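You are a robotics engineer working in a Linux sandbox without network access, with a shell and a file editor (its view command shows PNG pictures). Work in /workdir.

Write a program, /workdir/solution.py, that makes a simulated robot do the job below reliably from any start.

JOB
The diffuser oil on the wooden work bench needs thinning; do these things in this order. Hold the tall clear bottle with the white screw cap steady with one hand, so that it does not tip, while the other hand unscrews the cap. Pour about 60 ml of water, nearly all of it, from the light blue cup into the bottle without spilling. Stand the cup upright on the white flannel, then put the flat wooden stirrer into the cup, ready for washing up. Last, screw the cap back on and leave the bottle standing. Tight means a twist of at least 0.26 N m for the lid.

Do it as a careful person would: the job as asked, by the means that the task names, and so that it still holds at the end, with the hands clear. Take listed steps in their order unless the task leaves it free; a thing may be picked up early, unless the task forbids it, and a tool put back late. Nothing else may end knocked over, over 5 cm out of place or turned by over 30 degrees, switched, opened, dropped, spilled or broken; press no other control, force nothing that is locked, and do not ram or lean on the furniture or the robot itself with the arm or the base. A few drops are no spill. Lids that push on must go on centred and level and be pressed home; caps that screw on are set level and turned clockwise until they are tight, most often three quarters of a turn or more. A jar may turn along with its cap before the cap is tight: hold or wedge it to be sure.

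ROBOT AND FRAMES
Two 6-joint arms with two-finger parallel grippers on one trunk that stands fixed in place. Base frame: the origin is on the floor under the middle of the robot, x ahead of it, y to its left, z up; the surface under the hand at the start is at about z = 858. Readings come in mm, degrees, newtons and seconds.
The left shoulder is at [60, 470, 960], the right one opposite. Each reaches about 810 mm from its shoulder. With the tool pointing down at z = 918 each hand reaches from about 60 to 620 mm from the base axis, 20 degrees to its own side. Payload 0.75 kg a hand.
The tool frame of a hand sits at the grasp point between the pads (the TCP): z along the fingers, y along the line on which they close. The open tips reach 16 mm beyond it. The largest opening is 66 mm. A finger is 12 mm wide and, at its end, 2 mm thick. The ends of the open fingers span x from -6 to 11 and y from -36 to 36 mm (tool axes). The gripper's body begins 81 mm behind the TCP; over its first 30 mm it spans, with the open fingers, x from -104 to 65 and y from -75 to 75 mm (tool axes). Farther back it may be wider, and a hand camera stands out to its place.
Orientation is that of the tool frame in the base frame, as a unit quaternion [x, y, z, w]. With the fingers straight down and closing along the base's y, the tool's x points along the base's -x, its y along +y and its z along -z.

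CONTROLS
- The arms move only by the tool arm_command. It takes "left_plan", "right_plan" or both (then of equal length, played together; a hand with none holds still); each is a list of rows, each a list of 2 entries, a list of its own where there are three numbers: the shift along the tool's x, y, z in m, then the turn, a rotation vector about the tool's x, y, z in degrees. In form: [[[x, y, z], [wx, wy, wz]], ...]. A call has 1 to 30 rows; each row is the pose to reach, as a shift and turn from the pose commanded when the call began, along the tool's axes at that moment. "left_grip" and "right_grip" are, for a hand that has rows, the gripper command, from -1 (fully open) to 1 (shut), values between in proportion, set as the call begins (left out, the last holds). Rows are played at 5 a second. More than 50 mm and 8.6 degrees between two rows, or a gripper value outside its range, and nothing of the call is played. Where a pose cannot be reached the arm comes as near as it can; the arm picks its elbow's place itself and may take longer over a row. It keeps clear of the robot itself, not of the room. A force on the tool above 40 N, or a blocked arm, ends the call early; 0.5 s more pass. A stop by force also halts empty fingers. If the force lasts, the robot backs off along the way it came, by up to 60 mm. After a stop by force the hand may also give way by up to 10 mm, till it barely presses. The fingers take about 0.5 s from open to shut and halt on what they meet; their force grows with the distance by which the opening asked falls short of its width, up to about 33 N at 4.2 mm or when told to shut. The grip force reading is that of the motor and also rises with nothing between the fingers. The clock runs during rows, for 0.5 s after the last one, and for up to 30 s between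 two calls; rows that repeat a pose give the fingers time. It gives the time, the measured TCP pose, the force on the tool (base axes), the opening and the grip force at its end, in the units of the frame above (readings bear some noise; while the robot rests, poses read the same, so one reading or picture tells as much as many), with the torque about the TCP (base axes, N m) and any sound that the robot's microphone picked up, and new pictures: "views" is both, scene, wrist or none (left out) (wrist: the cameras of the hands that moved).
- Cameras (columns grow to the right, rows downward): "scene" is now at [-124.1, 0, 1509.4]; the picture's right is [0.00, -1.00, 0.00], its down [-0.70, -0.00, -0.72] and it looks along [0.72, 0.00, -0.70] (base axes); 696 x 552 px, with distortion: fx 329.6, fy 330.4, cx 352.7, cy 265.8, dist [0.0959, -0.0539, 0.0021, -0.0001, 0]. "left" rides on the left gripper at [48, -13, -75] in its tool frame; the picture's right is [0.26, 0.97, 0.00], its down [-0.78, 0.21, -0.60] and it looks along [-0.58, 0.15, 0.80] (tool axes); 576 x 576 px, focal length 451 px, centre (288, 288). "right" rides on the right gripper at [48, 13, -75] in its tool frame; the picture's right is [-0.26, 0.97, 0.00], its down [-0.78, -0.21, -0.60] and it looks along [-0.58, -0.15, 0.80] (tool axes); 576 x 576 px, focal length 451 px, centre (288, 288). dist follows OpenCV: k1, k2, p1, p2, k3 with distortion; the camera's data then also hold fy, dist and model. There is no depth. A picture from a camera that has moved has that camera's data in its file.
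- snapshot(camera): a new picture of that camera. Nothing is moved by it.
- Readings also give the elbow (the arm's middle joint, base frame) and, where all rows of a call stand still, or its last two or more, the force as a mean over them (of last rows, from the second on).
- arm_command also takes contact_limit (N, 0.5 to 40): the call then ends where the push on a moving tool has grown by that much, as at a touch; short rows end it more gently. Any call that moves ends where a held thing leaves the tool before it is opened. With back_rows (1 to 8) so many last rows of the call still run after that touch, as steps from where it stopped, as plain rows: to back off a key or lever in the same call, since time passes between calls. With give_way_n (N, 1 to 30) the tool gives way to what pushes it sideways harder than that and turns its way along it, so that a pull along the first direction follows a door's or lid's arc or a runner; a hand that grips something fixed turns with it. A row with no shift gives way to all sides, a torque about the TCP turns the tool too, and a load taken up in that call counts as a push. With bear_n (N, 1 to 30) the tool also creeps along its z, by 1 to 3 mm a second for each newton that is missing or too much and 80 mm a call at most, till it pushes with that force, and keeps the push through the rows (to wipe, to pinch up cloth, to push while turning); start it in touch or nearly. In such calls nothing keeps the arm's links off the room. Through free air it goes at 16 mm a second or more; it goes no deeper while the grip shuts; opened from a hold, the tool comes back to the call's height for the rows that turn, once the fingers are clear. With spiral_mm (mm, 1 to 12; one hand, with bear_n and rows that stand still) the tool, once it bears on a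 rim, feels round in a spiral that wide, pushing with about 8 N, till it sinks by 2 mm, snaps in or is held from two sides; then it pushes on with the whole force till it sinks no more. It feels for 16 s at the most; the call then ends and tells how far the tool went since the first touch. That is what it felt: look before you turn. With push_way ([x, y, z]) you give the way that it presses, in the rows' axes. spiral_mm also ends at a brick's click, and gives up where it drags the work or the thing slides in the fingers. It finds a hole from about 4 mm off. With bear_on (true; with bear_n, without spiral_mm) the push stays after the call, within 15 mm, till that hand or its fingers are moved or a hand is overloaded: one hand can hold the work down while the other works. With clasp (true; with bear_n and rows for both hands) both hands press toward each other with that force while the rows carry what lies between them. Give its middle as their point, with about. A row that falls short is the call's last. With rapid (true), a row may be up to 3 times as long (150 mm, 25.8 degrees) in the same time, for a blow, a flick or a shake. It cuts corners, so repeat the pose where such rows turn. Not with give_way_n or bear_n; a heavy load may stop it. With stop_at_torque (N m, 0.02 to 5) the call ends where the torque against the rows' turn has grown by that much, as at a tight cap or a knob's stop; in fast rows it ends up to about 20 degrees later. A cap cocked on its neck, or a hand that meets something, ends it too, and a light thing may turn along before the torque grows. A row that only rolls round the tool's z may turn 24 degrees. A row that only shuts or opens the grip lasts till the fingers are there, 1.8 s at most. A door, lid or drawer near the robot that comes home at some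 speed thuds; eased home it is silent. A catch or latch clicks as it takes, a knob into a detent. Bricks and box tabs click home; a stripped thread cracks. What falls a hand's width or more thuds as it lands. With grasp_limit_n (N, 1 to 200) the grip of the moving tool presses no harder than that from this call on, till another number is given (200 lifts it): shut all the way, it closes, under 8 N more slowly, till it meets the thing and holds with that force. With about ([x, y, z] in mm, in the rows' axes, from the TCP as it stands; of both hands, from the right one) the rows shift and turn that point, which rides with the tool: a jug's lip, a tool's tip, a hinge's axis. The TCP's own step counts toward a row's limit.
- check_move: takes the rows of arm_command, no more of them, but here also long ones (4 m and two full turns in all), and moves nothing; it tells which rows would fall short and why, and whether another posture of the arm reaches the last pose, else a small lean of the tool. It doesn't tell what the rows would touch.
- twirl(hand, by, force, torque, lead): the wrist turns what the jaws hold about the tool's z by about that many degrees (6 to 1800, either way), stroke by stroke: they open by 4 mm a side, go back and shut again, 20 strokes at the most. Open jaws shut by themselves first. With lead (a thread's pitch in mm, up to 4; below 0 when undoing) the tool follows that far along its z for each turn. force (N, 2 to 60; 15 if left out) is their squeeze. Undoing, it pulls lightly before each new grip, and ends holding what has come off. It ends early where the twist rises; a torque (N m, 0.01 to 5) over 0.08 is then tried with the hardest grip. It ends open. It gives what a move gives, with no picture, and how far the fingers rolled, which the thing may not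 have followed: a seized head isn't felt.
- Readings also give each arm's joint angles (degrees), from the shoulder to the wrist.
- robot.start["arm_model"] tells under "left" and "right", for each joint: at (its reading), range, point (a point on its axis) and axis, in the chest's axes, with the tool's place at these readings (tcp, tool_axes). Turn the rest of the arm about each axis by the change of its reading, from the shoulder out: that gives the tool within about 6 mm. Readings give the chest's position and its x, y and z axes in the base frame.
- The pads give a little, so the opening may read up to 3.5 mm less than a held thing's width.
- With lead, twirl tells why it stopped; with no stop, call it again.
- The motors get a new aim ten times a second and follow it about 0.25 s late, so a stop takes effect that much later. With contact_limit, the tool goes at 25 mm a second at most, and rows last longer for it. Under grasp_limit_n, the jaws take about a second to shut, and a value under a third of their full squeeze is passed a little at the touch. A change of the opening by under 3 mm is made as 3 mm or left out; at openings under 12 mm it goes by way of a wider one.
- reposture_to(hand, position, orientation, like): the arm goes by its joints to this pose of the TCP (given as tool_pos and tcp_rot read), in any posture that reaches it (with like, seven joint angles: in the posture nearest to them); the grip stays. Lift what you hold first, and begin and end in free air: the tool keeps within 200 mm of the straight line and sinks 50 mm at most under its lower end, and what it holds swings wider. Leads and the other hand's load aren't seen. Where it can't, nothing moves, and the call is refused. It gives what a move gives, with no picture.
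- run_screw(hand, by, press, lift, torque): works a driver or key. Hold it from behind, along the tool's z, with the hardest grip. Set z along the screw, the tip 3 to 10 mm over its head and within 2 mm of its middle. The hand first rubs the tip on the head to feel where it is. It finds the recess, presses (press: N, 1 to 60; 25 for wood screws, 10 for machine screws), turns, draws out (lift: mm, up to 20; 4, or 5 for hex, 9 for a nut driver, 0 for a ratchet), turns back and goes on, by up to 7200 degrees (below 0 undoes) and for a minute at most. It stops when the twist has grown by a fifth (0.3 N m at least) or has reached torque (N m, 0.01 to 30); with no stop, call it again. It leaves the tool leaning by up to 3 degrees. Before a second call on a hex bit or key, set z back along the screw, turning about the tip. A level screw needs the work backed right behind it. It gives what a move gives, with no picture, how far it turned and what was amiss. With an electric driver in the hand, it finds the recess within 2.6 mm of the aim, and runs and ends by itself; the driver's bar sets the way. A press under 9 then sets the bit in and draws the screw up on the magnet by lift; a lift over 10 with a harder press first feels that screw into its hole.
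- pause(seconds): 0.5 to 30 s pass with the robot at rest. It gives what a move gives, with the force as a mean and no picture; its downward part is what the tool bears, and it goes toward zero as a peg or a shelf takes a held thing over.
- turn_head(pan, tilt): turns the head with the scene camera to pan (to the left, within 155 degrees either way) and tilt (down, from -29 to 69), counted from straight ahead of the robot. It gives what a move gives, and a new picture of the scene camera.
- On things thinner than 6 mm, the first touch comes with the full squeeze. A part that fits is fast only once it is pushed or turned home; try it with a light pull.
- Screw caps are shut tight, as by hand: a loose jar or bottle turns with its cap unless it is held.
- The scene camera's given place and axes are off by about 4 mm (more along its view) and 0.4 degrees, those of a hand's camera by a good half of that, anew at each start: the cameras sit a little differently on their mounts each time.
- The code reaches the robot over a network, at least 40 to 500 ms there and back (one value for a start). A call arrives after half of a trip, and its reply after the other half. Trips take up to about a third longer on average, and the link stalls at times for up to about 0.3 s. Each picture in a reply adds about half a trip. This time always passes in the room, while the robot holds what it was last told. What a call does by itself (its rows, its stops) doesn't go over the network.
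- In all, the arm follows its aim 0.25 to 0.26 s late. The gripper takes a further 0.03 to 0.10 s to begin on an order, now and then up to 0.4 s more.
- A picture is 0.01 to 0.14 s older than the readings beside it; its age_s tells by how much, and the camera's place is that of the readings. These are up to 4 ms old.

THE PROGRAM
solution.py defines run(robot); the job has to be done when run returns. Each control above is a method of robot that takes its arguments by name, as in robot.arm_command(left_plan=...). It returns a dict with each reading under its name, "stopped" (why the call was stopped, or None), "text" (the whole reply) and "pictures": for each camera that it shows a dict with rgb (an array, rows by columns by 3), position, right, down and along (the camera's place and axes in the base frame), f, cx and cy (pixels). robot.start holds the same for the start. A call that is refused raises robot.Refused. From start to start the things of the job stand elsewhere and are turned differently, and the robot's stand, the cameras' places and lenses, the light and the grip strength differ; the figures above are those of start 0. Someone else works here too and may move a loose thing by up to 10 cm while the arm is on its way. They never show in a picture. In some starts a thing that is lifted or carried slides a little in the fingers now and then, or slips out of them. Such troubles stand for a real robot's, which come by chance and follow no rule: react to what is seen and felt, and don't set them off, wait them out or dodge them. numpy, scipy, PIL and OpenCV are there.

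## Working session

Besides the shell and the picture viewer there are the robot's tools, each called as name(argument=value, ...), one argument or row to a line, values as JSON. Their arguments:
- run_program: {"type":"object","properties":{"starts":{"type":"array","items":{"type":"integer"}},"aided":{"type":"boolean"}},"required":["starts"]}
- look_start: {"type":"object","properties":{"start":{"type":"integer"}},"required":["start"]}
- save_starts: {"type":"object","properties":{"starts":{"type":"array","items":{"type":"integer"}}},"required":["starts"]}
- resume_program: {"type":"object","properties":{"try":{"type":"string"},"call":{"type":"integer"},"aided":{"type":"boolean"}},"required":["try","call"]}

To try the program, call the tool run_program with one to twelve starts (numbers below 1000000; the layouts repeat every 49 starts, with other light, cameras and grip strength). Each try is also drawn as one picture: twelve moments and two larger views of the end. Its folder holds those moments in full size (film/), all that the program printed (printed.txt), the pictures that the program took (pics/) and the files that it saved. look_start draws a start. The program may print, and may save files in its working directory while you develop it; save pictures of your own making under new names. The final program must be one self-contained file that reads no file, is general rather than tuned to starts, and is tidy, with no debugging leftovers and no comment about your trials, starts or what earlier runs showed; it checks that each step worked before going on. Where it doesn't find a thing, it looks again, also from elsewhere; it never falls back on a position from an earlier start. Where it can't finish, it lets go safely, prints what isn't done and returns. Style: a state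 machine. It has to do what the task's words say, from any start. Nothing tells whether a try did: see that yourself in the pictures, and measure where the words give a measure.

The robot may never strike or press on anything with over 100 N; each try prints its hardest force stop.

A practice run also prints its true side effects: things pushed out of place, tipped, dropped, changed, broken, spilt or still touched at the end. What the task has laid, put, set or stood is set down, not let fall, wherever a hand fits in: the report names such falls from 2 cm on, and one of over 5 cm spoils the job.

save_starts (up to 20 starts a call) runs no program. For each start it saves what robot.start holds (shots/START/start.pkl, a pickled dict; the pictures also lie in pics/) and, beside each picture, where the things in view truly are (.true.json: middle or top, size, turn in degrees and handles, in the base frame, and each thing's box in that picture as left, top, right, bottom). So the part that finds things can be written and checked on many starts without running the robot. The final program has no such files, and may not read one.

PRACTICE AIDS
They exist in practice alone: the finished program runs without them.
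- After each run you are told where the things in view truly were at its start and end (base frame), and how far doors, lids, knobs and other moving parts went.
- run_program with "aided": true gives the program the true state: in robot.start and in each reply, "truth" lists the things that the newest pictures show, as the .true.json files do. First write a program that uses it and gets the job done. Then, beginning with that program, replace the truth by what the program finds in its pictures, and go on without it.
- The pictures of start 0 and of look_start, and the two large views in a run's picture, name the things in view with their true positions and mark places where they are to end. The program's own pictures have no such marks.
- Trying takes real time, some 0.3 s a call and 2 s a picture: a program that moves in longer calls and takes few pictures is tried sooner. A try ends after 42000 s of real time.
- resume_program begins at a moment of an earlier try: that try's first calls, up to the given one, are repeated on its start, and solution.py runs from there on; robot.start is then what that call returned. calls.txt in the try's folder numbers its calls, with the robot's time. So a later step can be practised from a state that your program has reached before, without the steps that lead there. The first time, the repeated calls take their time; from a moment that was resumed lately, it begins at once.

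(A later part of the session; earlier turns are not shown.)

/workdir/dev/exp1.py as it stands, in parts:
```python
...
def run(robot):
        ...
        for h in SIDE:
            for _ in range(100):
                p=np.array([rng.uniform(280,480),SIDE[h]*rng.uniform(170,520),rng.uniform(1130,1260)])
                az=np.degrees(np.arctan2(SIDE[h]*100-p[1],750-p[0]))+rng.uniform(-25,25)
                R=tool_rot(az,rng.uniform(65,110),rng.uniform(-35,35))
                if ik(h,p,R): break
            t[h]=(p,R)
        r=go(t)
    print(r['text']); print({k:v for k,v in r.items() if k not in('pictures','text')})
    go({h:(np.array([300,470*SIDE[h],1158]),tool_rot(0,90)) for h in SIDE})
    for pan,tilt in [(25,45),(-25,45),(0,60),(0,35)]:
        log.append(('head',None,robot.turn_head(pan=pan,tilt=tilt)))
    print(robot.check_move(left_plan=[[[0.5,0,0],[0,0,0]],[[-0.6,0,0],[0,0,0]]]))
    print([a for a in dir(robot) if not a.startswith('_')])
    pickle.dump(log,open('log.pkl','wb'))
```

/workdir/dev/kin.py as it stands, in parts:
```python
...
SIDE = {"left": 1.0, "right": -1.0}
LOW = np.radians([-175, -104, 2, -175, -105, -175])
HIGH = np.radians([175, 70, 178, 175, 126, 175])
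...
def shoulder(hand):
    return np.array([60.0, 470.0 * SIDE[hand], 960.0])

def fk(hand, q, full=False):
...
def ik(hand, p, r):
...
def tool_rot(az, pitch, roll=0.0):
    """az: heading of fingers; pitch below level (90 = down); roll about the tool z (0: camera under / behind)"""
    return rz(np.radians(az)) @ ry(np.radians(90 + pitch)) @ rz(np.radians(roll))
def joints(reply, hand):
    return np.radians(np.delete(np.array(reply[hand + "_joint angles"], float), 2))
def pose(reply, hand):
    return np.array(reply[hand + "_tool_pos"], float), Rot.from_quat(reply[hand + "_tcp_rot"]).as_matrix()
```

```bash
cd /workdir && ls runs/003_start0 runs/003_start0/pics | head -40; cut -c1-260 runs/003_start0/printed.txt | head -75; head -8 runs/003_start0/calls.txt | cut -c1-300
```

```text
runs/003_start0:
calls.txt
film
film.png
log.pkl
pics
printed.txt
solution.py

runs/003_start0/pics:
000_left.json
000_left.png
000_right.json
000_right.png
000_scene.json
000_scene.png
004_left.json
004_left.png
004_right.json
004_right.png
007_left.json
007_left.png
007_right.json
007_right.png
010_left.json
010_left.png
010_right.json
010_right.png
014_left.json
014_left.png
014_right.json
014_right.png
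017_left.json
017_left.png
017_right.json
017_right.png
020_left.json
020_left.png
020_right.json
020_right.png
clock: 1.6
left_tool_pos: [300.3, 469.1, 1157.8]
left_tcp_rot: [0.0, 1.0, 0.0, -0.003]
left_force: [-1.2, -0.3, -1.5]
left_mean force: [-0.73, 0.29, -1.62]
left_moment: [0.02, -0.29, 0.0]
left_grip_width: 66.1
left_grip_force: 0.1
left_joint angles: [0.2, -19.3, 0.0, 90.9, 0.0, 108.9, 0.1]
left_elbow: [17.0, 470.0, 1263.0]
right_tool_pos: [300.3, -469.7, 1158.1]
right_tcp_rot: [0.001, 1.0, 0.001, -0.002]
right_force: [-0.9, 0.6, -1.8]
right_mean force: [-0.82, 0.13, -1.43]
right_moment: [-0.02, -0.29, 0.0]
right_grip_width: 66.1
right_grip_force: 0.0
right_joint angles: [-0.1, -19.4, 0.0, 90.8, 0.1, 108.8, 0.1]
right_elbow: [17.0, -470.0, 1263.1]
chest position: [0.1, 0.1, 960.0]
chest axes: [[1.0, 0.0, 0.0], [0.0, 1.0, 0.0], [0.0, 0.0, 1.0]]
head pan, tilt: [0.0, 44.1]
left [ 382.  503. 1149.] dp0 [-3.8 -1.3 -0.3] dp [-3.5 -1.2 -0.2] dq [ 0.1 -0.3  0.4 -0.1  0.4 -0. ] fk [ 0.1  0.2 -0.3] F [-11.1, -3.7, -8.0]
right [ 346. -446. 1169.] dp0 [ 3.5 -0.8 -2.9] dp [ 3.6 -0.7 -2.8] dq [-0.1  1.1 -0.6 -0.1  0.4  0.3] fk [ 0.1 -0.4  0.3] F [11.2, -1.1, 9.8]
left [ 321.  262. 1228.] dp0 [-0.5  1.4 -0. ] dp [-0.5  1.2 -0.2] dq [ 0.2 -0.  -0.  -0.5  0.3  0.1] fk [0.1 0.  0.4] F [-11.3, 10.0, -17.8]
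right [ 472. -424. 1200.] dp0 [-1.1 -0.2  2. ] dp [-0.7 -0.2  2.4] dq [-0.1  0.3 -0.9  0.   0.8 -0.1] fk [ 0.  -0.2  0.1] F [-16.4, -0.6, -15.5]
left [ 288.  355. 1190.] dp0 [ 3.8 -3.4 -3.3] dp [ 3.7 -3.1 -3.5] dq [ 0.5  1.5 -0.6 -0.4  0.6  0.2] fk [-0.1  0.2  0. ] F [7.9, -5.7, 7.5]
right [ 310. -457. 1219.] dp0 [ 5.9 -1.6 -2.8] dp [ 5.5 -1.5 -2.6] dq [-0.3  1.  -0.2  0.2 -0.2 -0.1] fk [ 0.1  0.2 -0.2] F [10.9, -0.2, 10.0]
left [ 323.  394. 1235.] dp0 [ 3.3 -2.1 -7.5] dp [ 3.4 -2.1 -7.4] dq [ 0.2  1.   0.4 -0.1  0.2 -0.1] fk [0.1 0.2 0.1] F [1.3, -1.8, -5.8]
right [ 418. -233. 1182.] dp0 [-1.  -1.4 -0.3] dp [-1.2 -1.  -0.2] dq [ 0.   0.1 -0.2  0.   0.5 -0.4] fk [-0.1  0.3  0.3] F [-13.9, -10.4, -12.6]
left [ 301.  392. 1179.] dp0 [-0.1  0.6  4.3] dp [-0.3  0.5  3.7] dq [ 0.1 -0.2 -0.7 -0.3  0.1  0.3] fk [0.5 0.1 0. ] F [-2.5, 1.7, -0.3]
right [ 479. -255. 1163.] dp0 [-1.8  0.4 -0.5] dp [-1.5  0.6 -0.6] dq [ 0.5  0.3 -0.5 -0.7  0.7 -0.2] fk [-0.1  0.5 -0. ] F [-18.0, -8.6, -13.4]
left [ 397.  464. 1224.] dp0 [-0.9 -0.8  0.1] dp [-0.6 -0.7  0.2] dq [ 0.4 -0.  -0.1 -0.3  0.1  0.2] fk [ 0.1 -0.4  0.2] F [-15.4, -1.8, -18.6]
right [ 302. -241. 1167.] dp0 [ 4.6  3.5 -7.4] dp [ 4.5  3.5 -7.5] dq [-0.   1.8 -0.7 -0.3  0.7 -0.2] fk [ 0.1 -0.3  0.5] F [11.4, 11.2, 9.8]
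left [ 418.  345. 1140.] dp0 [ 4.2 -0.9 -8.4] dp [ 4.1 -0.9 -8.6] dq [ 0.2  1.6 -0.3 -0.4  0.4  0.2] fk [ 0.1 -0.3 -0.5] F [15.2, -3.4, 9.4]
right [ 381. -445. 1168.] dp0 [-1.4  0.8  0.2] dp [-1.4  0.7  0.2] dq [ 0.3 -0.2  0.2 -0.2  0.   0.1] fk [ 0.1 -0.  -0. ] F [-12.9, 0.1, -12.2]
left [ 473.  311. 1168.] dp0 [-0.4  1.5 -0.8] dp [-0.1  1.4 -0.4] dq [-0.   0.2 -0.2 -0.3  0.4  0. ] fk [ 0.3 -0.1 -0.6] F [-6.1, 3.8, -2.4]
right [ 318. -307. 1160.] dp0 [ 4.5  1.3 -5.4] dp [ 4.4  1.5 -5.5] dq [-0.   1.5 -0.6 -0.3  0.5 -0. ] fk [0.1 0.1 0.4] F [11.8, 6.1, 10.4]
left [ 405.  413. 1198.] dp0 [ 7.  -1.4 -9.8] dp [ 6.9 -1.4 -9.8] dq [-0.   1.7 -0.2 -0.   0.   0.2] fk [ 0.2  0.6 -0. ] F [6.8, -2.4, -2.9]
right [ 320. -516. 1229.] dp0 [-0.9  0.5  0.6] dp [-1.2  0.1  1. ] dq [-0.2 -0.4  0.1  0.3 -0.1  0. ] fk [-0.2  0.1  0.2] F [-10.9, 2.8, -15.9]
left [ 356.  346. 1132.] dp0 [ 1.  -0.1  3.4] dp [ 0.9 -0.2  3.2] dq [ 0.  -0.2 -0.6 -0.1 -0.1 -0.2] fk [-0.   0.1  0. ] F [1.1, 0.2, 3.4]
right [ 430. -325. 1157.] dp0 [-1.5 -1.6  4.6] dp [-1.4 -1.4  4.5] dq [ 0.1 -0.3 -0.7 -0.6  0.7  0.4] fk [ 0.1 -0.4  0.3] F [-0.1, -1.1, 6.6]
left [ 353.  436. 1133.] dp0 [ 2.7 -1.1 -4.6] dp [ 2.4 -0.6 -4.6] dq [ 0.4  1.1 -0.3 -0.4  0.4  0.2] fk [ 0.2 -0.2 -0.1] F [8.7, -2.6, 3.7]
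right [ 295. -507. 1200.] dp0 [ 6.5  0.6 -3. ] dp [ 6.4  0.5 -3. ] dq [ 0.3  1.1 -0.5  0.2 -0.3  0.1] fk [0.1 0.1 0.4] F [10.8, -1.6, 5.8]
left [ 287.  235. 1218.] dp0 [-1.1  0.3 -0.9] dp [-1.2  0.1 -0.5] dq [ 0.5 -0.1  0.2 -0.6  0.1  0.3] fk [0.2 0.1 0.3] F [-6.0, 10.0, -13.7]
right [ 311. -349. 1149.] dp0 [ 3.1  0.2 -3.6] dp [ 2.9  0.7 -3.7] dq [ 0.2  1.2 -0.5 -0.4  0.4  0.3] fk [0.2 0.3 0.4] F [11.1, 3.7, 9.4]
left [ 289.  231. 1155.] dp0 [-1.2  0.7  3.1] dp [-1.3  0.8  2.8] dq [ 0.3 -0.2 -0.4 -0.5  0.3  0.1] fk [0.8 0.2 0. ] F [-1.3, -1.1, 7.5]
right [ 304. -296. 1142.] dp0 [-2.4 -2.1 -0.1] dp [-2.4 -1.7 -0.1] dq [ 0.3 -0.4  0.3 -0.5  0.3 -0. ] fk [ 0.   0.2 -0.1] F [-5.2, -6.5, -6.5]
left [ 366.  410. 1150.] dp0 [ 3.   0.1 -4.5] dp [ 3.   0.3 -4.5] dq [ 0.2  1.1 -0.4 -0.4  0.4  0. ] fk [-0.  -0.2  0.4] F [12.2, -1.4, 9.3]
right [ 323. -315. 1190.] dp0 [-2.   0.1 -0.2] dp [-2.   0.1 -0.1] dq [ 0.7 -0.5  0.5 -0.7 -0.3  0.6] fk [-0.  -0.1  0.2] F [-10.6, -3.6, -12.0]
left [ 306.  305. 1174.] dp0 [-0.7 -0.1 -0.5] dp [-0.9 -0.1 -0.4] dq [ 0.3 -0.1  0.2 -0.2  0.   0.1] fk [-0.2 -0.1  0.2] F [-8.0, 7.4, -12.9]
right [ 465. -388. 1145.] dp0 [-2.2  1.4 -0.1] dp [-1.3  1.  -0.2] dq [ 0.1 -0.3  0.5  0.1 -0.3 -0.3] fk [ 0.1  0.2 -0.1] F [-17.3, -3.1, -13.2]
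left [ 406.  386. 1134.] dp0 [-0.8 -1.5  0.5] dp [-0.7 -1.3  0.4] dq [ 0.2 -0.  -0.  -0.3  0.1  0.4] fk [-0.   0.7  0.1] F [-16.6, 3.4, -11.7]
right [ 414. -413. 1151.] dp0 [ 4.5  0.4 -6.9] dp [ 4.6  0.4 -7. ] dq [ 0.2  1.6 -0.7 -0.3  0.6 -0.1] fk [-0.3  0.1  0.5] F [13.2, 2.5, 9.7]
clock: 125.2
left_tool_pos: [405.7, 384.4, 1134.6]
left_tcp_rot: [0.446, 0.891, -0.002, -0.091]
left_force: [-16.6, 3.4, -11.7]
left_mean force: [-16.49, 3.7, -12.62]
left_moment: [-0.12, -0.42, 0.02]
left_grip_width: 66.1
left_grip_force: 0.1
left_joint angles: [14.9, 8.5, 0.0, 65.4, -2.2, 116.4, -39.1]
left_elbow: [160.1, 443.0, 1248.2]
right_tool_pos: [418.7, -412.1, 1144.3]
right_tcp_rot: [0.113, 0.978, 0.077, 0.159]
right_force: [13.2, 2.5, 9.7]
right_mean force: [14.11, 2.43, 9.39]
right_moment: [-0.18, 0.46, 0.03]
right_grip_width: 66.1
right_grip_force: 0.0
right_joint angles: [6.8, -10.9, 0.0, 88.2, 4.4, 82.7, 20.2]
right_elbow: [61.8, -470.0, 1265.9]
left joints allow a turn about the tool's z of: [130.0, -210.0]
right joints allow a turn about the tool's z of: [150.0, -190.0]
1 1.6 s pause
2 5.7 s arm_command
3 6.7 s arm_command
4 13.1 s arm_command
5 14.1 s arm_command
6 19.5 s arm_command
7 20.6 s arm_command
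8 27.4 s arm_command
```

```bash
cd /workdir && cat > dev/mont.py <<'E'
import sys,glob
from PIL import Image, ImageDraw
# usage: mont.py out cols size files...
out,cols,size=sys.argv[1],int(sys.argv[2]),int(sys.argv[3]); fs=sys.argv[4:]
ims=[Image.open(f).convert('RGB') for f in fs]
h=max(int(i.height*size/i.width) for i in ims)
im=Image.new('RGB',(cols*size,((len(fs)+cols-1)//cols)*h))
for k,(f,i) in enumerate(zip(fs,ims)):
    i=i.resize((size,int(i.height*size/i.width)),Image.LANCZOS); d=ImageDraw.Draw(i)
    t='/'.join(f.split('/')[-3:]).replace('/pics','').replace('.png',''); d.rectangle((0,0,6*len(t)+4,12),fill='black'); d.text((2,0),t,fill='yellow')
    im.paste(i,((k%cols)*size,(k//cols)*h))
im.save(out)
E
python3 dev/mont.py m.png 3 576 runs/003_start0/pics/{007,020,036}_left.png runs/003_start0/pics/{014,017,020}_right.png 2>&1 | tail -1; ls runs/003_start0/pics/*left.png | tr '\n' ' ' | sed 's/runs.003_start0.pics.//g'
```

```text
FileNotFoundError: [Errno 2] No such file or directory: 'runs/003_start0/pics/036_left.png'
000_left.png 004_left.png 007_left.png 010_left.png 014_left.png 017_left.png 020_left.png 024_left.png 028_left.png 032_left.png 035_left.png 038_left.png 041_left.png 043_left.png 047_left.png 051_left.png 055_left.png 058_left.png 
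```

```bash
cd /workdir && python3 dev/mont.py m.png 3 576 runs/003_start0/pics/{007,032,043}_left.png runs/003_start0/pics/{014,017,020}_right.png
```

```text
(no output)
```

View /workdir/m.png

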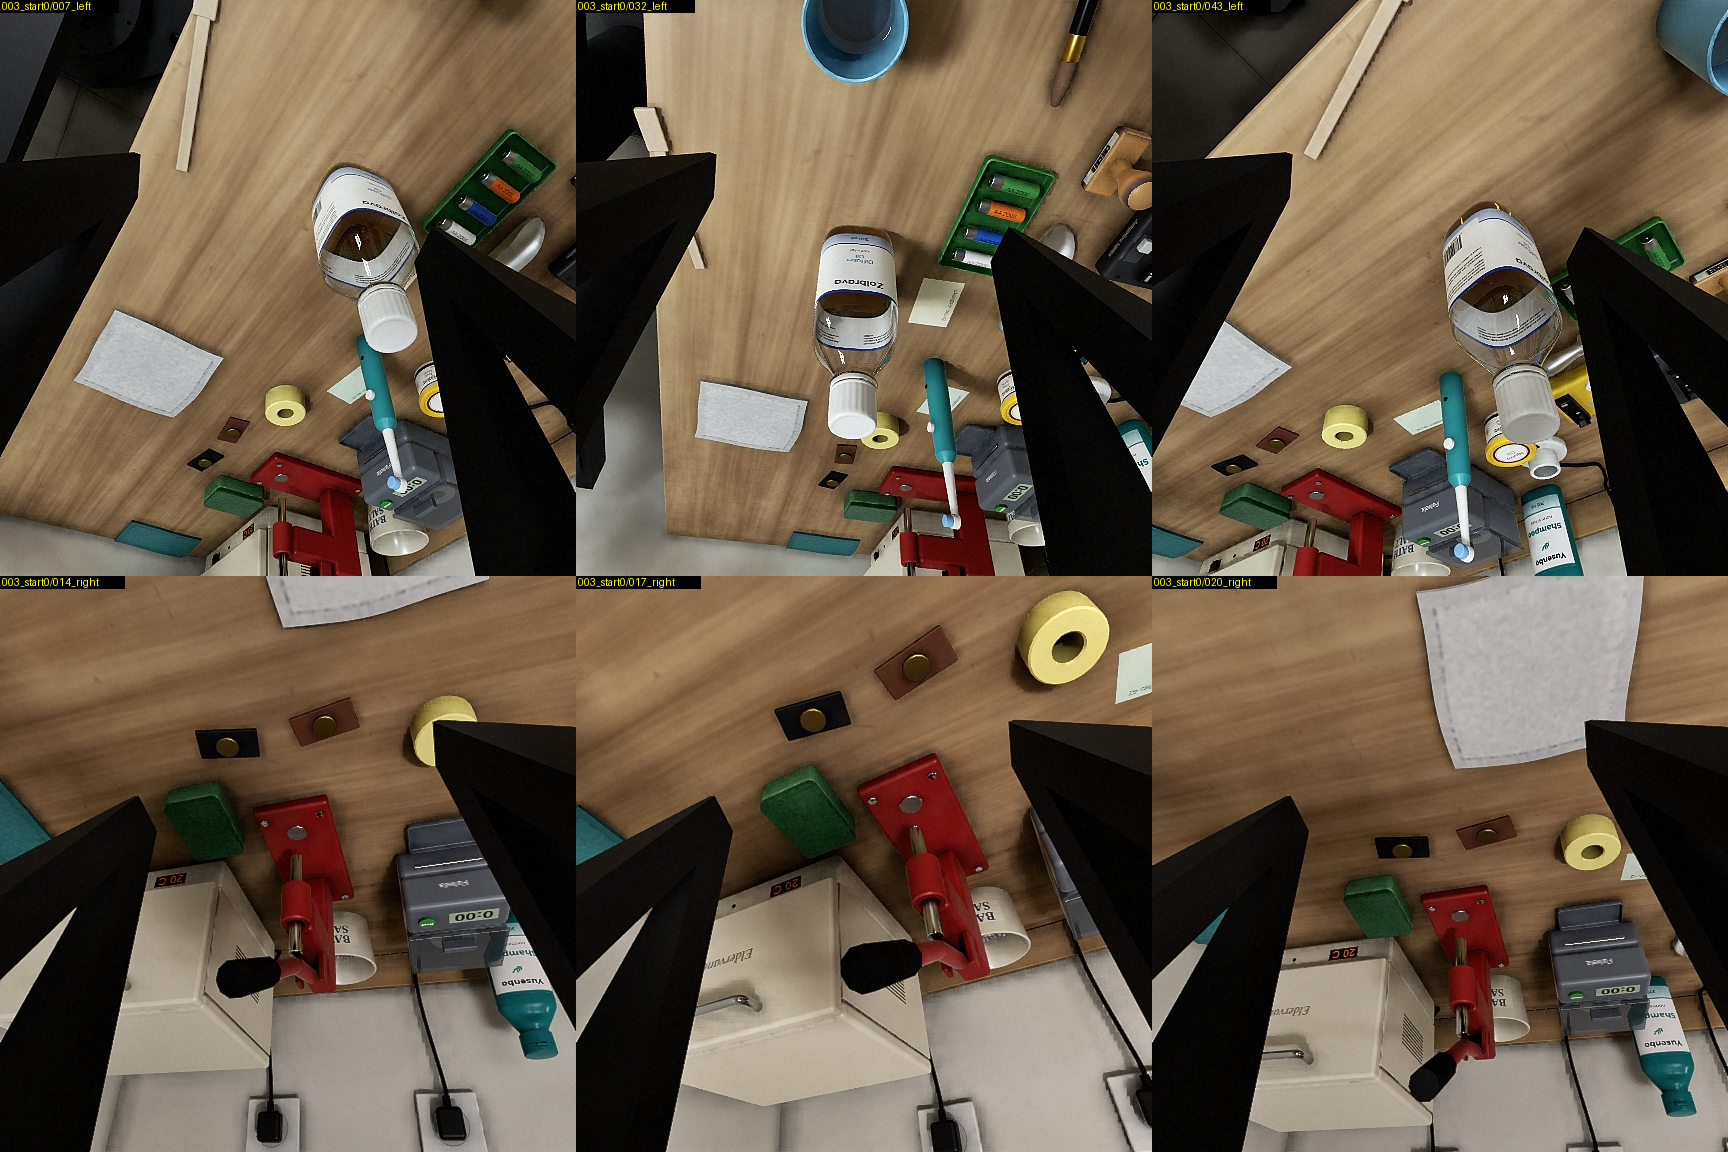

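```bash
cd /workdir/dev && cat > sfm.py <<'E'
import numpy as np, cv2, pickle, sys
from kin import *
from scipy import sparse
from scipy.sparse.linalg import spsolve
def camR(p):
    u,_,vt=np.linalg.svd(np.column_stack([p['right'],p['down'],p['along']])); return u@vt
def norm_pts(p,uv):
    K=np.array([[p['f'],0,p['cx']],[0,p.get('fy',p['f']),p['cy']],[0,0,1]])
    return cv2.undistortPoints(np.asarray(uv,float).reshape(-1,1,2)+0.5,K,np.array(p.get('dist',np.zeros(5)),float)).reshape(-1,2)
sift=cv2.SIFT_create(nfeatures=3000,contrastThreshold=0.015,enable_precise_upscale=True)
def feats(p):
    g=cv2.cvtColor(p['rgb'],cv2.COLOR_RGB2GRAY)
    dark=cv2.morphologyEx((cv2.GaussianBlur(p['rgb'].max(2),(0,0),1.5)<48).astype(np.uint8),cv2.MORPH_OPEN,np.ones((21,21)))
    m=1-cv2.dilate(dark,np.ones((15,15)))
    k,d=sift.detectAndCompute(g,m)
    if d is None: return np.zeros((0,2)),np.zeros((0,128),np.float32),np.zeros(0)
    d=np.sqrt(d/d.sum(1,keepdims=True))
    return norm_pts(p,[a.pt for a in k]),d.astype(np.float32),np.array([a.size for a in k])
def match(a,b,ratio=0.8):
    if len(a[1])<5 or len(b[1])<5: return np.zeros((0,2),int)
    S=a[1]@b[1].T; j=S.argmax(1); i=np.arange(len(j)); best=S[i,j]; mut=S.argmax(0)[j]==i
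    S[i,j]=-1; sec=S.max(1)
    ok=mut&(np.sqrt(np.maximum(2-2*best,0))<ratio*np.sqrt(2-2*sec))
    return np.c_[i[ok],j[ok]]
def tracks(pics):
    F=[feats(p) for p in pics]; par={}
    def find(x):
        while par.setdefault(x,x)!=x:
            par[x]=par[par[x]]; x=par[x]
        return x
    for i in range(len(pics)):
        for j in range(i):
            if pics[i]['along']@pics[j]['along']<0.4: continue
            m=match(F[i],F[j])
            if len(m)<12: continue
            E,inl=cv2.findEssentialMat(F[i][0][m[:,0]],F[j][0][m[:,1]],np.eye(3),cv2.RANSAC,0.999,1.2/450)
            if inl is None or inl.sum()<14: continue
            for a,b in m[inl.ravel()>0]: par[find((i,a))]=find((j,b))
    G={}
    for x in list(par): G.setdefault(find(x),[]).append(x)
    T=[g for g in G.values() if len({a for a,b in g})==len(g) and len(g)>=3]
    return F,T
def ba(C,R,X,ci,pi,uv,C0,R0,sp,sr,scale,iters=10):
    n=len(C); m=len(X)
    for it in range(iters):
        d=X[pi]-C[ci]; v=np.einsum('nji,nj->ni',R[ci],d)
        z=np.maximum(v[:,2],20); r=(v[:,:2]/z[:,None]-uv)*450
        e=np.linalg.norm(r,axis=1); w=1/np.sqrt(1+(e/scale)**2)/0.5
        P=np.zeros((len(v),2,3)); P[:,0,0]=P[:,1,1]=1/z; P[:,:,2]=-v[:,:2]/z[:,None]**2
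        JX=450*w[:,None,None]*P@R[ci].transpose(0,2,1)
        Jr=np.cross(JX,d[:,None,:])
        J=np.concatenate([-JX,Jr,JX],2)
        cols=np.concatenate([ci[:,None]*6+np.arange(6),6*n+pi[:,None]*3+np.arange(3)],1)
        A=sparse.csr_matrix((J.ravel(),(np.repeat(np.arange(2*len(v)),9),np.repeat(cols,2,0).ravel())),shape=(2*len(v),6*n+3*m))
        W=np.r_[np.c_[np.repeat(1/sp[:,None],3,1),np.repeat(1/sr[:,None],3,1)].ravel()**2,np.full(3*m,1e-4)]
        r0=np.r_[np.c_[C-C0,Rot.from_matrix(R@R0.transpose(0,2,1)).as_rotvec()].ravel(),np.zeros(3*m)]
        s=-spsolve((A.T@A+sparse.diags(W)).tocsc(),A.T@(r*w[:,None]).ravel()+W*r0)
        sc=s[:6*n].reshape(n,6); C=C+sc[:,:3]; R=Rot.from_rotvec(sc[:,3:]).as_matrix()@R; X=X+s[6*n:].reshape(m,3)
    return C,R,X,e
def tri(C,R,ci,pi,uv,m):
    d=np.einsum('nij,nj->ni',R[ci],np.c_[uv,np.ones(len(uv))]); d/=np.linalg.norm(d,axis=1)[:,None]
    M=np.eye(3)-d[:,:,None]*d[:,None,:]*0.998
    A=np.zeros((m,3,3)); b=np.zeros((m,3)); np.add.at(A,pi,M); np.add.at(b,pi,np.einsum('nij,nj->ni',M,C[ci]+600*d))
    return np.linalg.solve(A,b[:,:,None])[:,:,0]
if __name__=='__main__':
    log=pickle.load(open(sys.argv[1]+'/log.pkl','rb'))
    items=[(c,p,r) for _,_,r in log for c,p in r['pictures'].items()]
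    pics=[p for c,p,r in items]
    F,T=tracks(pics)
    ci=np.array([a for g in T for a,b in g]); pi=np.array([k for k,g in enumerate(T) for _ in g]); uv=np.array([F[a][0][b] for g in T for a,b in g]); D=np.array([F[a][1][b] for g in T for a,b in g])
    C0=np.array([p['position'] for p in pics]); R0=np.array([camR(p) for p in pics])
    sc=np.array([c=='scene' for c,p,r in items]); sp=np.where(sc,4,15.); sr=np.radians(np.where(sc,.4,5))
    C,R=C0,R0; X=tri(C,R,ci,pi,uv,len(T))
    for s in (30,10,3,1): C,R,X,e=ba(C,R,X,ci,pi,uv,C0,R0,sp,sr,s,6)
    k=e<2.5; ci,pi,uv,D=ci[k],pi[k],uv[k],D[k]
    C,R,X,e=ba(C,R,X,ci,pi,uv,C0,R0,sp,sr,0.7,6)
    print(len(T),k.mean(),np.median(e))
    np.set_printoptions(suppress=True,linewidth=200,precision=1)
    for h in ('left','right','scene'):
        for i,(c,p,r) in enumerate(items):
            if c!=h: continue
            dR=R[i]@R0[i].T; w=Rot.from_matrix(dR).as_rotvec(degrees=True)
            if c=='scene': print(c,(ci==i).sum(),C[i]-C0[i],w); continue
            tp,tR=pose(r,c); dp=C[i]+dR@(tp-C0[i])-tp
            print(c,(ci==i).sum(),'dp',dp,'w',w,'| tool dp',tR.T@dp,'w',tR.T@w,'q',np.degrees(joints(r,c)).round())
    pickle.dump((items,C,R,X,ci,pi,uv,D),open(sys.argv[1]+'/sfm.pkl','wb'))
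E
time python3 sfm.py ../runs/003_start0
```

```text
1880 0.9190430159497341 0.31864282725105536
left 140 dp [-0.1 -1.7 -1.3] w [ 0.7  1.7 -2.6] | tool dp [ 0.1 -1.7  1.3] w [-0.7  1.7  2.6] q [  0. -19.  91.   0. 109.   0.]
left 147 dp [-0.9 -3.  -1.8] w [ 1.   1.6 -2.7] | tool dp [ 0.2 -3.1  1.9] w [0.1 1.9 2.7] q [-10. -11.  86.   6.  97. -28.]
left 114 dp [ 2.7  3.9 -2.2] w [ 1.4  0.7 -2.5] | tool dp [2.5 4.  2.3] w [0.1 1.5 2.5] q [ 39.   3.  52.  -1. 122. -27.]
left 92 dp [ 1.7  2.6 -1.9] w [ 1.   1.1 -2.6] | tool dp [1.9 2.4 1.9] w [0.6 1.4 2.6] q [ 28. -11.  78.  -2. 118. -48.]
left 137 dp [ 1.3  0.1 -3.6] w [ 2.   1.2 -2.3] | tool dp [-0.2  0.4  3.9] w [-1.   1.6  2.7] q [ 18. -18.  77.  -2. 105.   7.]
left 169 dp [ 1.1  0.6 -1.1] w [ 1.   1.4 -2.5] | tool dp [-1.   0.9  1. ] w [-0.8  1.6  2.5] q [ 18. -13.  80.  -1. 117.   2.]
left 146 dp [-0.9 -1.6 -2.1] w [ 0.8  1.4 -2.4] | tool dp [-0.3 -1.8  2.1] w [0.6 1.6 2.4] q [ -1.   4.  52.   4. 121. -42.]
left 172 dp [-0.5 -0.1 -3.6] w [ 2.   0.7 -2.7] | tool dp [1.2 0.2 3.4] w [-1.2  1.4  2.9] q [17. -3. 81.  5. 89.  6.]
left 143 dp [ 0.8  3.4 -6.3] w [ 1.9  0.6 -2.5] | tool dp [3.3 2.6 5.8] w [-0.3  1.4  2.9] q [ 21.   7.  62.  -1.  92. -15.]
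left 116 dp [ 0.6  0.8 -1.3] w [ 0.9  1.3 -2.7] | tool dp [0.8 0.7 1.3] w [1.5 1.  2.6] q [  6.   3.  62.   6. 112. -74.]
left 97 dp [0.4 1.6 0.7] w [ 0.6  1.6 -2.5] | tool dp [ 0.3  1.7 -0.5] w [-0.8  1.4  2.5] q [ 24.   6.  70.  -3. 122.   6.]
left 145 dp [-0.4 -1.  -2.1] w [ 1.1  1.3 -2.8] | tool dp [-0.1 -0.9  2.1] w [0.4 1.7 2.8] q [  3. -14.  92.   5.  97. -37.]
left 124 dp [ 4.6  4.8 -1.7] w [ 2.4  0.3 -2.1] | tool dp [0.6 6.3 2.8] w [-0.9  1.5  2.8] q [ 53.  -9.  71. -12. 104.   4.]
left 91 dp [ 4.3  4.8 -1.3] w [ 1.8  0.5 -2.7] | tool dp [0.6 6.4 1.6] w [-0.7  1.5  2.8] q [ 48.  -6.  78.  -3. 104.   1.]
left 169 dp [-0.7 -1.3 -3.4] w [ 1.7  0.8 -2.8] | tool dp [ 1.5 -0.8  3.3] w [-0.5  1.8  2.9] q [  1. -18.  96.  16.  86. -13.]
left 108 dp [ 2.1  2.6 -1.6] w [ 1.8  0.9 -2.6] | tool dp [-2.8  1.6  1.8] w [-1.7  0.2  2.7] q [ 36. -12.  81.  -3. 106.  58.]
left 107 dp [0.3 0.7 0.7] w [ 0.6  1.6 -2.7] | tool dp [ 0.5  0.6 -0.7] w [0.5 1.7 2.6] q [ 15.   8.  65.  -2. 116. -39.]
left 143 dp [-0.1 -1.4 -0.5] w [ 0.6  1.8 -2.7] | tool dp [ 0.1 -1.4  0.5] w [-0.7  1.8  2.7] q [ -0. -18.  91.  -0. 109.  -0.]
right 111 dp [3.6 2.4 2.8] w [-3.8  0.6  1.8] | tool dp [-3.6  2.4 -2.8] w [ 3.8  0.6 -1.8] q [ -0. -19.  91.   0. 109.   0.]
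right 272 dp [ 2.2  3.5 -1.9] w [-4.2  0.   1.7] | tool dp [-3.2  1.   3. ] w [ 2.3  2.9 -2.6] q [ -4. -19.  91.  12.  95. -46.]
right 77 dp [ 1.6  5.9 -1.7] w [-4.   0.1  1.2] | tool dp [-1.5  5.4  3.1] w [ 3.6  0.7 -2.1] q [  1.   8.  53.  11. 104.  -0.]
right 261 dp [ 3.   3.8 -1.6] w [-3.9  0.3  1.2] | tool dp [-3.9  1.3  2.9] w [ 2.7  2.5 -1.7] q [ -9. -18.  80.  16. 111. -34.]
right 112 dp [3.8 4.  2. ] w [-3.4 -1.1  1.1] | tool dp [-4.3  3.7 -1.2] w [ 3.1 -1.  -1.8] q [ 38.  14.  49.  -9. 108.  31.]
right 69 dp [2.7 4.6 3.4] w [-3.5 -0.5  1. ] | tool dp [-2.6  5.2 -2.6] w [ 3.  -1.  -1.8] q [ 30.  21.  42.  -6. 105.  37.]
right 207 dp [6.8 3.1 2.2] w [-3.2 -1.8  1.6] | tool dp [-7.2  2.7 -1.1] w [ 2.9 -1.6 -2.1] q [ 48.  -6.  78.  -7. 101.  43.]
right 230 dp [2.7 4.7 0.4] w [-3.6 -0.2  1.7] | tool dp [-5.  -2.  -0.3] w [ 0.7  3.5 -1.7] q [  4.  -4.  74.   1. 110. -77.]
right 215 dp [6.2 2.3 1.2] w [-3.6 -1.2  1.8] | tool dp [-6.6  1.3 -0.5] w [ 3.6 -0.5 -2.2] q [ 31. -11.  84.   1. 101.  22.]
right 207 dp [2.1 6.1 0.7] w [-3.3  0.6  1. ] | tool dp [-5.7  2.7 -1.1] w [ 1.9  2.8 -0.9] q [ -8.  -8.  64.  -3. 125. -55.]
right 212 dp [ 2.6  4.3 -2.8] w [-4.1 -1.2  1.7] | tool dp [-3.5 -0.5  4.6] w [ 1.6  3.1 -2.9] q [ 14.  -4.  78.  15.  87. -54.]
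right 221 dp [2.4 4.6 0.6] w [-3.6  0.6  1.3] | tool dp [-5.   1.3 -0.5] w [ 1.9  3.1 -1.3] q [-10. -16.  80.   1. 116. -57.]
right 261 dp [5.3 2.1 0.5] w [-3.8 -1.3  1.9] | tool dp [-4.  -4.   0.6] w [ 2.4  2.7 -2.6] q [ 23. -20.  95.   3.  94. -42.]
right 239 dp [6.9 2.2 1.8] w [-3.6 -1.8  1.8] | tool dp [-6.7 -3.5 -0.1] w [ 3.3  1.2 -2.7] q [ 37. -19.  94.  -2.  91.  -9.]
right 228 dp [ 5.3  2.8 -0.6] w [-3.5 -1.6  1.4] | tool dp [-3.6 -4.5  1.7] w [ 2.   2.9 -2.1] q [ 29. -13.  79.   3. 103. -50.]
right 194 dp [ 1.3  5.3 -0.5] w [-3.8 -0.6  1.6] | tool dp [-5.1  2.   0.7] w [ 2.6  2.7 -1.9] q [ 11.  11.  59.   1. 106. -44.]
right 100 dp [ 2.2  2.6 -1.3] w [-4.3 -0.2  2. ] | tool dp [-1.   2.6  2.2] w [ 3.3 -0.6 -3.3] q [  7. -11.  88.   4.  83.  20.]
right 119 dp [3.5 1.8 1.7] w [-3.7  0.5  1.9] | tool dp [-3.5  1.8 -1.8] w [ 3.8  0.5 -1.9] q [ -0. -19.  91.   0. 108.  -0.]
scene 432 [-2.2 -1.8 -0.6] [-0.   0.  -0.1]
scene 334 [-0.6 -4.8  0.1] [ 0.   0.1 -0.1]
scene 340 [-1.7 -0.2  0.4] [ 0.   0.1 -0.1]
scene 405 [-1.1 -1.5  1.4] [-0.1  0.1 -0.2]
scene 400 [-2.5 -2.  -1.9] [ 0.1  0.  -0.1]
real	1m16.169s
user	2m0.798s
sys	0m1.086s
```

```bash
cd /workdir/dev && cat > fit1.py <<'E'
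from sfm import *
from scipy.optimize import least_squares
np.set_printoptions(suppress=True,linewidth=200,precision=2)
items,C,R,X,ci,pi,uv,D=pickle.load(open(sys.argv[1]+'/sfm.pkl','rb'))
def grav(h,q):
    p,r,ax,pt=fk(h,q,True)
    ms=[(0.8,(pt[1]+pt[2])/2,1),(0.7,(pt[2]+pt[3])/2,2),(0.9,pt[3]+r[:,2]*80-r[:,0]*10,5)]
    return np.array([sum(np.cross(c-pt[j],[0,0,-9.81*m/1000])@ax[j] for m,c,l in ms if l>=j) for j in range(6)])
for h in SIDE:
    dat=[]
    for i,(c,p,r) in enumerate(items):
        if c!=h or (ci==i).sum()<40: continue
        dR=R[i]@camR(p).T; tp,tR=pose(r,c); q=joints(r,c)
        q=min(ik(h,tp,tR),key=lambda a:abs(a-q).sum())
        dat.append((q,C[i]+dR@(tp-p['position']),dR@tR,grav(h,q)))
    for use in (['q'],['q','t'],['q','b'],['q','t','b'],['q','t','b','g'],['q','t','b','g','r'],['q','t','b','g','r','w']):
        n={'q':6,'t':3,'b':3,'g':4,'r':2,'w':2}
        def un(x):
            o={k:np.zeros(v) for k,v in n.items()}; a=0
            for k in use: o[k]=x[a:a+n[k]]; a+=n[k]
            return o
        def res(x):
            o=un(x); out=[]
            for q,p,r,g in dat:
                pp,rr=fk(h,q+np.radians(o['q']+np.r_[0,o['g'],0]*g))
                W=Rot.from_rotvec(np.r_[o['w'],0],degrees=True).as_matrix()
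                pp=W@(pp+rr@o['t']-shoulder(h))+shoulder(h)+o['b']; rr=W@rr@Rot.from_rotvec(np.r_[o['r'],0],degrees=True).as_matrix()
                out.append(np.r_[pp-p,5*Rot.from_matrix(rr@r.T).as_rotvec(degrees=True)])
            return np.ravel(out)
        s=least_squares(res,np.zeros(sum(n[k] for k in use))); e=s.fun.reshape(-1,6)
        print(h,'rms mm',e[:,:3].std(0),'deg',e[:,3:].std(0)/5,{k:v for k,v in un(s.x).items() if k in use})
E
python3 fit1.py ../runs/003_start0 | sed 's/array//g'
```

```text
left rms mm [1.22 2.5  1.08] deg [0.11 0.12 0.05] {'q': ([ 0.2 ,  0.87, -0.61, -0.79,  1.3 , -2.71])}
left rms mm [1.27 2.38 1.14] deg [0.1  0.12 0.06] {'q': ([ 0.09,  0.76, -0.7 , -0.78,  1.49, -2.82]), 't': ([-1.16, -0.42,  1.1 ])}
left rms mm [0.56 0.75 1.07] deg [0.1  0.12 0.08] {'q': ([-0.02, -0.44,  0.33, -0.79,  1.68, -2.93]), 'b': ([ 7.39, -3.83, -2.26])}
left rms mm [0.51 0.64 1.02] deg [0.1  0.12 0.07] {'q': ([ 0.03, -0.38,  0.32, -0.8 ,  1.63, -2.89]), 't': ([ 1.16, -0.53,  0.32]), 'b': ([ 8.16, -3.67, -1.62])}
left rms mm [0.53 0.63 0.97] deg [0.1  0.12 0.08] {'q': ([ 0.02, -0.41,  0.15, -0.81,  1.62, -2.9 ]), 't': ([ 1.19, -0.59,  0.26]), 'b': ([ 8.1 , -3.62, -1.62]), 'g': ([ 0.01,  0.05, -0.3 ,  0.01])}
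left rms mm [0.54 0.62 0.95] deg [0.08 0.12 0.07] {'q': ([ 0.03, -0.39,  0.15, -0.75,  1.78, -2.87]), 't': ([ 1.03, -0.51,  0.53]), 'b': ([ 8.39, -3.54, -1.4 ]), 'g': ([0.01, 0.03, 0.21, 0.05]), 'r': ([-0.1 , -0.15])}
left rms mm [0.47 0.6  0.9 ] deg [0.09 0.12 0.07] {'q': ([ 0.03, -0.44,  0.27, -0.81,  1.61, -2.89]), 't': ([ 1.16, -0.6 , -0.08]), 'b': ([ 7.05, -3.46, -1.1 ]), 'g': ([-0.  , -0.01, -0.42,  0.01]), 'r': ([-0.12, -0.14]), 'w': ([0.03, 0.32])}
right rms mm [2.21 2.98 1.33] deg [0.13 0.41 0.11] {'q': ([ 2.51,  1.09, -1.3 , -3.92,  0.66, -0.51])}
right rms mm [2.05 1.97 1.01] deg [0.11 0.39 0.12] {'q': ([ 2.18,  0.65, -1.02, -3.92,  0.84, -0.84]), 't': ([-4.16,  1.64,  1.4 ])}
right rms mm [0.9  0.69 0.82] deg [0.11 0.34 0.11] {'q': ([ 1.31, -0.16, -0.31, -3.83,  0.93, -1.67]), 'b': ([ 5.56,  9.28, -1.59])}
right rms mm [0.71 0.54 0.82] deg [0.11 0.34 0.11] {'q': ([ 1.26, -0.15, -0.32, -3.83,  0.94, -1.73]), 't': ([-1.12, -0.44, -3.68]), 'b': ([ 5.  ,  9.47, -5.41])}
right rms mm [0.81 0.51 0.8 ] deg [0.14 0.28 0.1 ] {'q': ([ 1.27, -0.4 , -0.54, -3.78,  0.76, -1.71]), 't': ([-1.45, -0.52, -1.2 ]), 'b': ([ 5.05,  9.45, -3.07]), 'g': ([0.03, 0.09, 1.  , 1.22])}
right rms mm [0.68 0.47 0.84] deg [0.06 0.14 0.05] {'q': ([ 1.24, -0.24, -0.68, -3.39,  0.97, -1.64]), 't': ([-1.1 , -0.42, -2.65]), 'b': ([ 5.47,  8.28, -4.93]), 'g': ([0.01, 0.08, 0.27, 0.03]), 'r': ([0.47, 0.26])}
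right rms mm [0.56 0.33 0.84] deg [0.06 0.11 0.05] {'q': ([ 1.14, -0.3 , -0.05, -3.29,  0.68, -1.69]), 't': ([-0.89, -0.32, -2.73]), 'b': ([ 3.96,  7.47, -3.38]), 'g': ([-0.02, -0.07, -0.12,  0.17]), 'r': ([0.45, 0.19]), 'w': ([-0.26,  0.4 ])}
```

```bash
cd /workdir/dev && cat > fit2.py <<'E'
import pickle,sys
from kin import *
np.set_printoptions(suppress=True,linewidth=200,precision=2)
log=pickle.load(open(sys.argv[1]+'/log.pkl','rb'))
def grav(h,q):
    p,r,ax,pt=fk(h,q,True)
    ms=[(0.8,(pt[1]+pt[2])/2,1),(0.7,(pt[2]+pt[3])/2,2),(0.9,pt[3]+r[:,2]*80-r[:,0]*10,5)]
    return np.array([sum(np.cross(c-pt[j],[0,0,-9.81*m/1000])@ax[j] for m,c,l in ms if l>=j) for j in range(6)])
for h in SIDE:
    D=[];qp=joints(log[0][2],h)
    for k,cmd,r in log:
        if k!='look': continue
        q=joints(r,h); qc=min(ik(h,*cmd[h]),key=lambda a:abs(a-q).sum())
        p,R,ax,pt=fk(h,q,True)
        F=np.array(r[h+'_mean force']);M=np.array(r[h+'_moment'])
        tau=np.array([ax[j]@(M+np.cross((p-pt[j])/1000,F)) for j in range(6)])
        D.append((np.degrees(q-qc),tau,grav(h,q),np.degrees(q-qp))); qp=q
    D=np.array(D)
    for j in range(6):
        A=np.c_[D[:,1,j],D[:,2,j],np.ones(len(D))]
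        c=np.linalg.lstsq(A,D[:,0,j],rcond=None)[0]
        B=np.c_[np.sign(D[:,3,j]),D[:,2,j],np.ones(len(D))]
        c2=np.linalg.lstsq(B,D[:,0,j],rcond=None)[0]
        print(h,j,c,'rms',(A@c-D[:,0,j]).std().round(2),'| sign',c2,(B@c2-D[:,0,j]).std().round(2))
    for j in (1,2): print(D[:,:,j].T)
E
python3 fit2.py ../runs/003_start0
```

```text
left 0 [0.01 0.   0.2 ] rms 0.16 | sign [-0.02  0.    0.2 ] 0.16
left 1 [ 0.1  -0.19  1.19] rms 0.69 | sign [-0.78  0.18 -0.11] 0.13
left 2 [ 0.08  0.57 -2.24] rms 0.19 | sign [-0.3   0.43 -1.7 ] 0.16
left 3 [-0.06 -0.44 -0.31] rms 0.17 | sign [ 0.04 -0.14 -0.32] 0.17
left 4 [-0.02  0.58  0.18] rms 0.15 | sign [-0.12  0.26  0.22] 0.12
left 5 [1.1  1.54 0.06] rms 0.2 | sign [-0.09 -0.93  0.07] 0.19
[[ -0.35  -0.02   1.46   1.01  -0.16  -0.02   1.62   0.19   1.72  -0.18   1.15  -0.07  -0.16   1.1   -0.13  -0.05   1.12]
 [  0.93   1.34   0.48   2.43  -0.91   1.61  -0.52   0.37   1.97  -1.67   0.32   1.35  -1.79  -0.07   0.89   1.1    0.41]
 [  3.75   4.63   3.41   2.73   3.24   4.68   4.73   5.65   4.83   5.23   3.44   3.73   4.23   3.12   3.48   5.5    2.82]
 [  8.2   14.2  -14.    -7.1    4.9   16.7   -6.3    9.9   -4.5    3.5  -20.2    5.1    3.3  -12.8    6.5   20.4  -27.  ]]
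[[  0.4   -0.02  -0.64   0.4   -0.65  -0.08  -0.35  -0.15  -0.16  -0.58  -0.26   0.15  -0.36  -0.43   0.17  -0.04  -0.35]
 [  4.53   4.34  -2.86   2.05  -0.03   4.76  -5.07   2.42  -0.21  -1.54  -3.1    4.52  -1.89  -4.28   4.15   4.66  -3.09]
 [  3.73   3.14   3.37   3.43   3.43   3.14   3.84   3.75   3.38   3.43   3.73   3.49   3.64   3.86   3.55   3.48   3.58]
 [ -5.   -33.7   25.3   -0.6    3.3  -27.9   28.4  -18.6   -0.4    7.9   22.6  -21.5    7.    17.9  -14.5  -15.7   25.4 ]]
right 0 [0.09 0.   0.12] rms 0.23 | sign [-0.03  0.    0.11] 0.23
right 1 [-0.14 -0.13  1.12] rms 0.72 | sign [-0.72  0.09  0.29] 0.4
right 2 [ 0.05 -0.1   0.1 ] rms 0.38 | sign [-0.26 -0.05 -0.07] 0.36
right 3 [ 0.96  0.36 -0.23] rms 0.26 | sign [-0.22 -1.04 -0.23] 0.23
right 4 [ 0.02  3.41 -0.35] rms 0.31 | sign [-0.24  1.73 -0.08] 0.25
right 5 [  1.7  -16.13   0.03] rms 0.21 | sign [ -0.08 -14.99   0.03] 0.21
[[  1.09   0.27   1.     0.06   0.33   1.83  -0.21   1.52  -0.39  -0.25   1.15   1.17  -0.37  -0.52  -0.33   1.56   0.82]
 [ -0.03   2.26   0.18   1.97   2.61  -0.24   0.85  -0.05   0.47  -2.13   0.66  -0.05   0.69   1.09   1.68  -0.29   0.18]
 [  2.87   5.47   2.64   5.96   6.66   4.21   4.2    3.71   3.49   4.6    2.85   2.85   3.04   3.4    5.86   3.94   2.8 ]
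 [  0.1   27.4  -26.4   31.8    7.3  -26.6    1.5   -6.6    3.3    4.   -12.4   -3.8    1.2    5.9   23.8  -22.    -7.9 ]]
[[ -0.58  -0.95  -0.24  -0.17  -0.46  -0.73   0.19  -0.6    0.13  -0.71  -0.48  -0.48   0.33   0.52   0.53  -0.66  -0.05]
 [ -3.82   5.4   -3.68   5.25   5.7   -4.57   4.17  -4.26   3.58  -1.94  -2.56  -4.     3.62   4.28   5.14  -4.64  -3.78]
 [  3.71   3.48   3.38   3.45   3.48   3.64   3.48   3.67   3.11   3.81   3.35   3.75   3.81   3.55   3.58   3.91   3.59]
 [  0.3  -38.    26.5  -30.6   -7.2   36.1   -4.    10.   -19.4   13.4    1.9   14.8   -0.1  -15.5  -19.8   29.     2.9 ]]
```

```bash
cd /workdir/dev && cat > exp2.py <<'E'
import pickle, time
BODY=np.array([[0,36,16],[0,-36,16],[65,0,-75],[40,75,-81],[40,-75,-81],[-40,75,-81],[-40,-75,-81],[-104,30,-81],[-104,-30,-81],[-104,0,-140],[50,0,-200],[-50,0,-200],[0,50,-200],[0,-50,-200],[0,0,-250]],float)
def safe(h,q):
    p,R=fk(h,q); P=p+BODY@R.T
    y=P[:,1]*SIDE[h]
    return np.all(((P[:,2]>1140)&(P[:,0]<660))|((P[:,0]<420)&(P[:,2]>980))) and y.min()>25 and y.max()<720 and P[:,0].min()>150 and P[:,2].max()<1550 and abs(q[4])>0.2
def run(robot):
    log=[('start',None,robot.start)]
    cmd={h:(np.array([300,470*SIDE[h],1200.]),tool_rot(0,90)) for h in SIDE}
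    qc={h:ik(h,*cmd[h])[0] for h in SIDE}
    for h in SIDE:
        r=robot.reposture_to(hand=h,position=cmd[h][0].tolist(),orientation=[0,1,0,0]); print(r['text'])
    def go(qs,views):
        n=int(max(np.degrees(abs(qs[h]-qc[h]).sum())/7 for h in qs))+2
        for a in range(0,n,30):
            kw={}
            for h in qs:
                rows=[]
                for i in range(a+1,min(a+30,n)+1):
                    p,R=fk(h,qc[h]+(qs[h]-qc[h])*i/n)
                    rows.append([(cmd[h][1].T@(p-cmd[h][0])/1000).tolist(),Rot.from_matrix(cmd[h][1].T@R).as_rotvec(degrees=True).tolist()])
                kw[h+'_plan']=rows; cmd[h]=(p,R)
            r=robot.arm_command(**kw)
            log.append(('move',dict(cmd),r))
            if r['stopped']: print(r['text'])
        qc.update(qs)
        r=robot.arm_command(left_plan=[[[0,0,0],[0,0,0]]]*2,right_plan=[[[0,0,0],[0,0,0]]]*2,views=views)
        log.append(('look',dict(cmd),r))
        print(*[np.round(np.degrees(joints(r,h)-qc[h]),1) for h in qs])
        return r
    rng=np.random.default_rng(2)
    for i in range(28):
        t={}
        for h in SIDE:
            for _ in range(20000):
                p=np.array([rng.uniform(250,620),SIDE[h]*rng.uniform(60,600),rng.uniform(1000,1330)])
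                tgt=np.array([rng.uniform(560,760),SIDE[h]*rng.uniform(-200,400)+100,880])
                a=tgt-p; a/=np.linalg.norm(a)
                if a[2]>-0.45: continue
                R=(Rot.from_rotvec(a*rng.uniform(-3.14,3.14))*Rot.align_vectors([a],[[-.58,.15*SIDE[h],.8]])[0]).as_matrix()
                s=[q for q in ik(h,p,R) if q[4]>0 and np.all(q>LOW+.1) and np.all(q<HIGH-.1) and q[2]>.5]
                if s and all(safe(h,qc[h]+(s[0]-qc[h])*u) for u in np.linspace(1,0,25)): t[h]=s[0]; break
        r=go(t,'wrist')
        if i%4==0:
            for k in range(6):
                t2={h:qc[h]+np.radians(rng.normal(0,0.8,6)) for h in SIDE}
                go({h:(t2[h] if safe(h,t2[h]) else qc[h]) for h in SIDE},'none')
    for pan,tilt in [(20,45),(-20,45)]:
        log.append(('head',None,robot.turn_head(pan=pan,tilt=tilt)))
    pickle.dump(log,open('log.pkl','wb'))
E
cat kin.py exp2.py > ../solution.py
```

```text
(no output)
```

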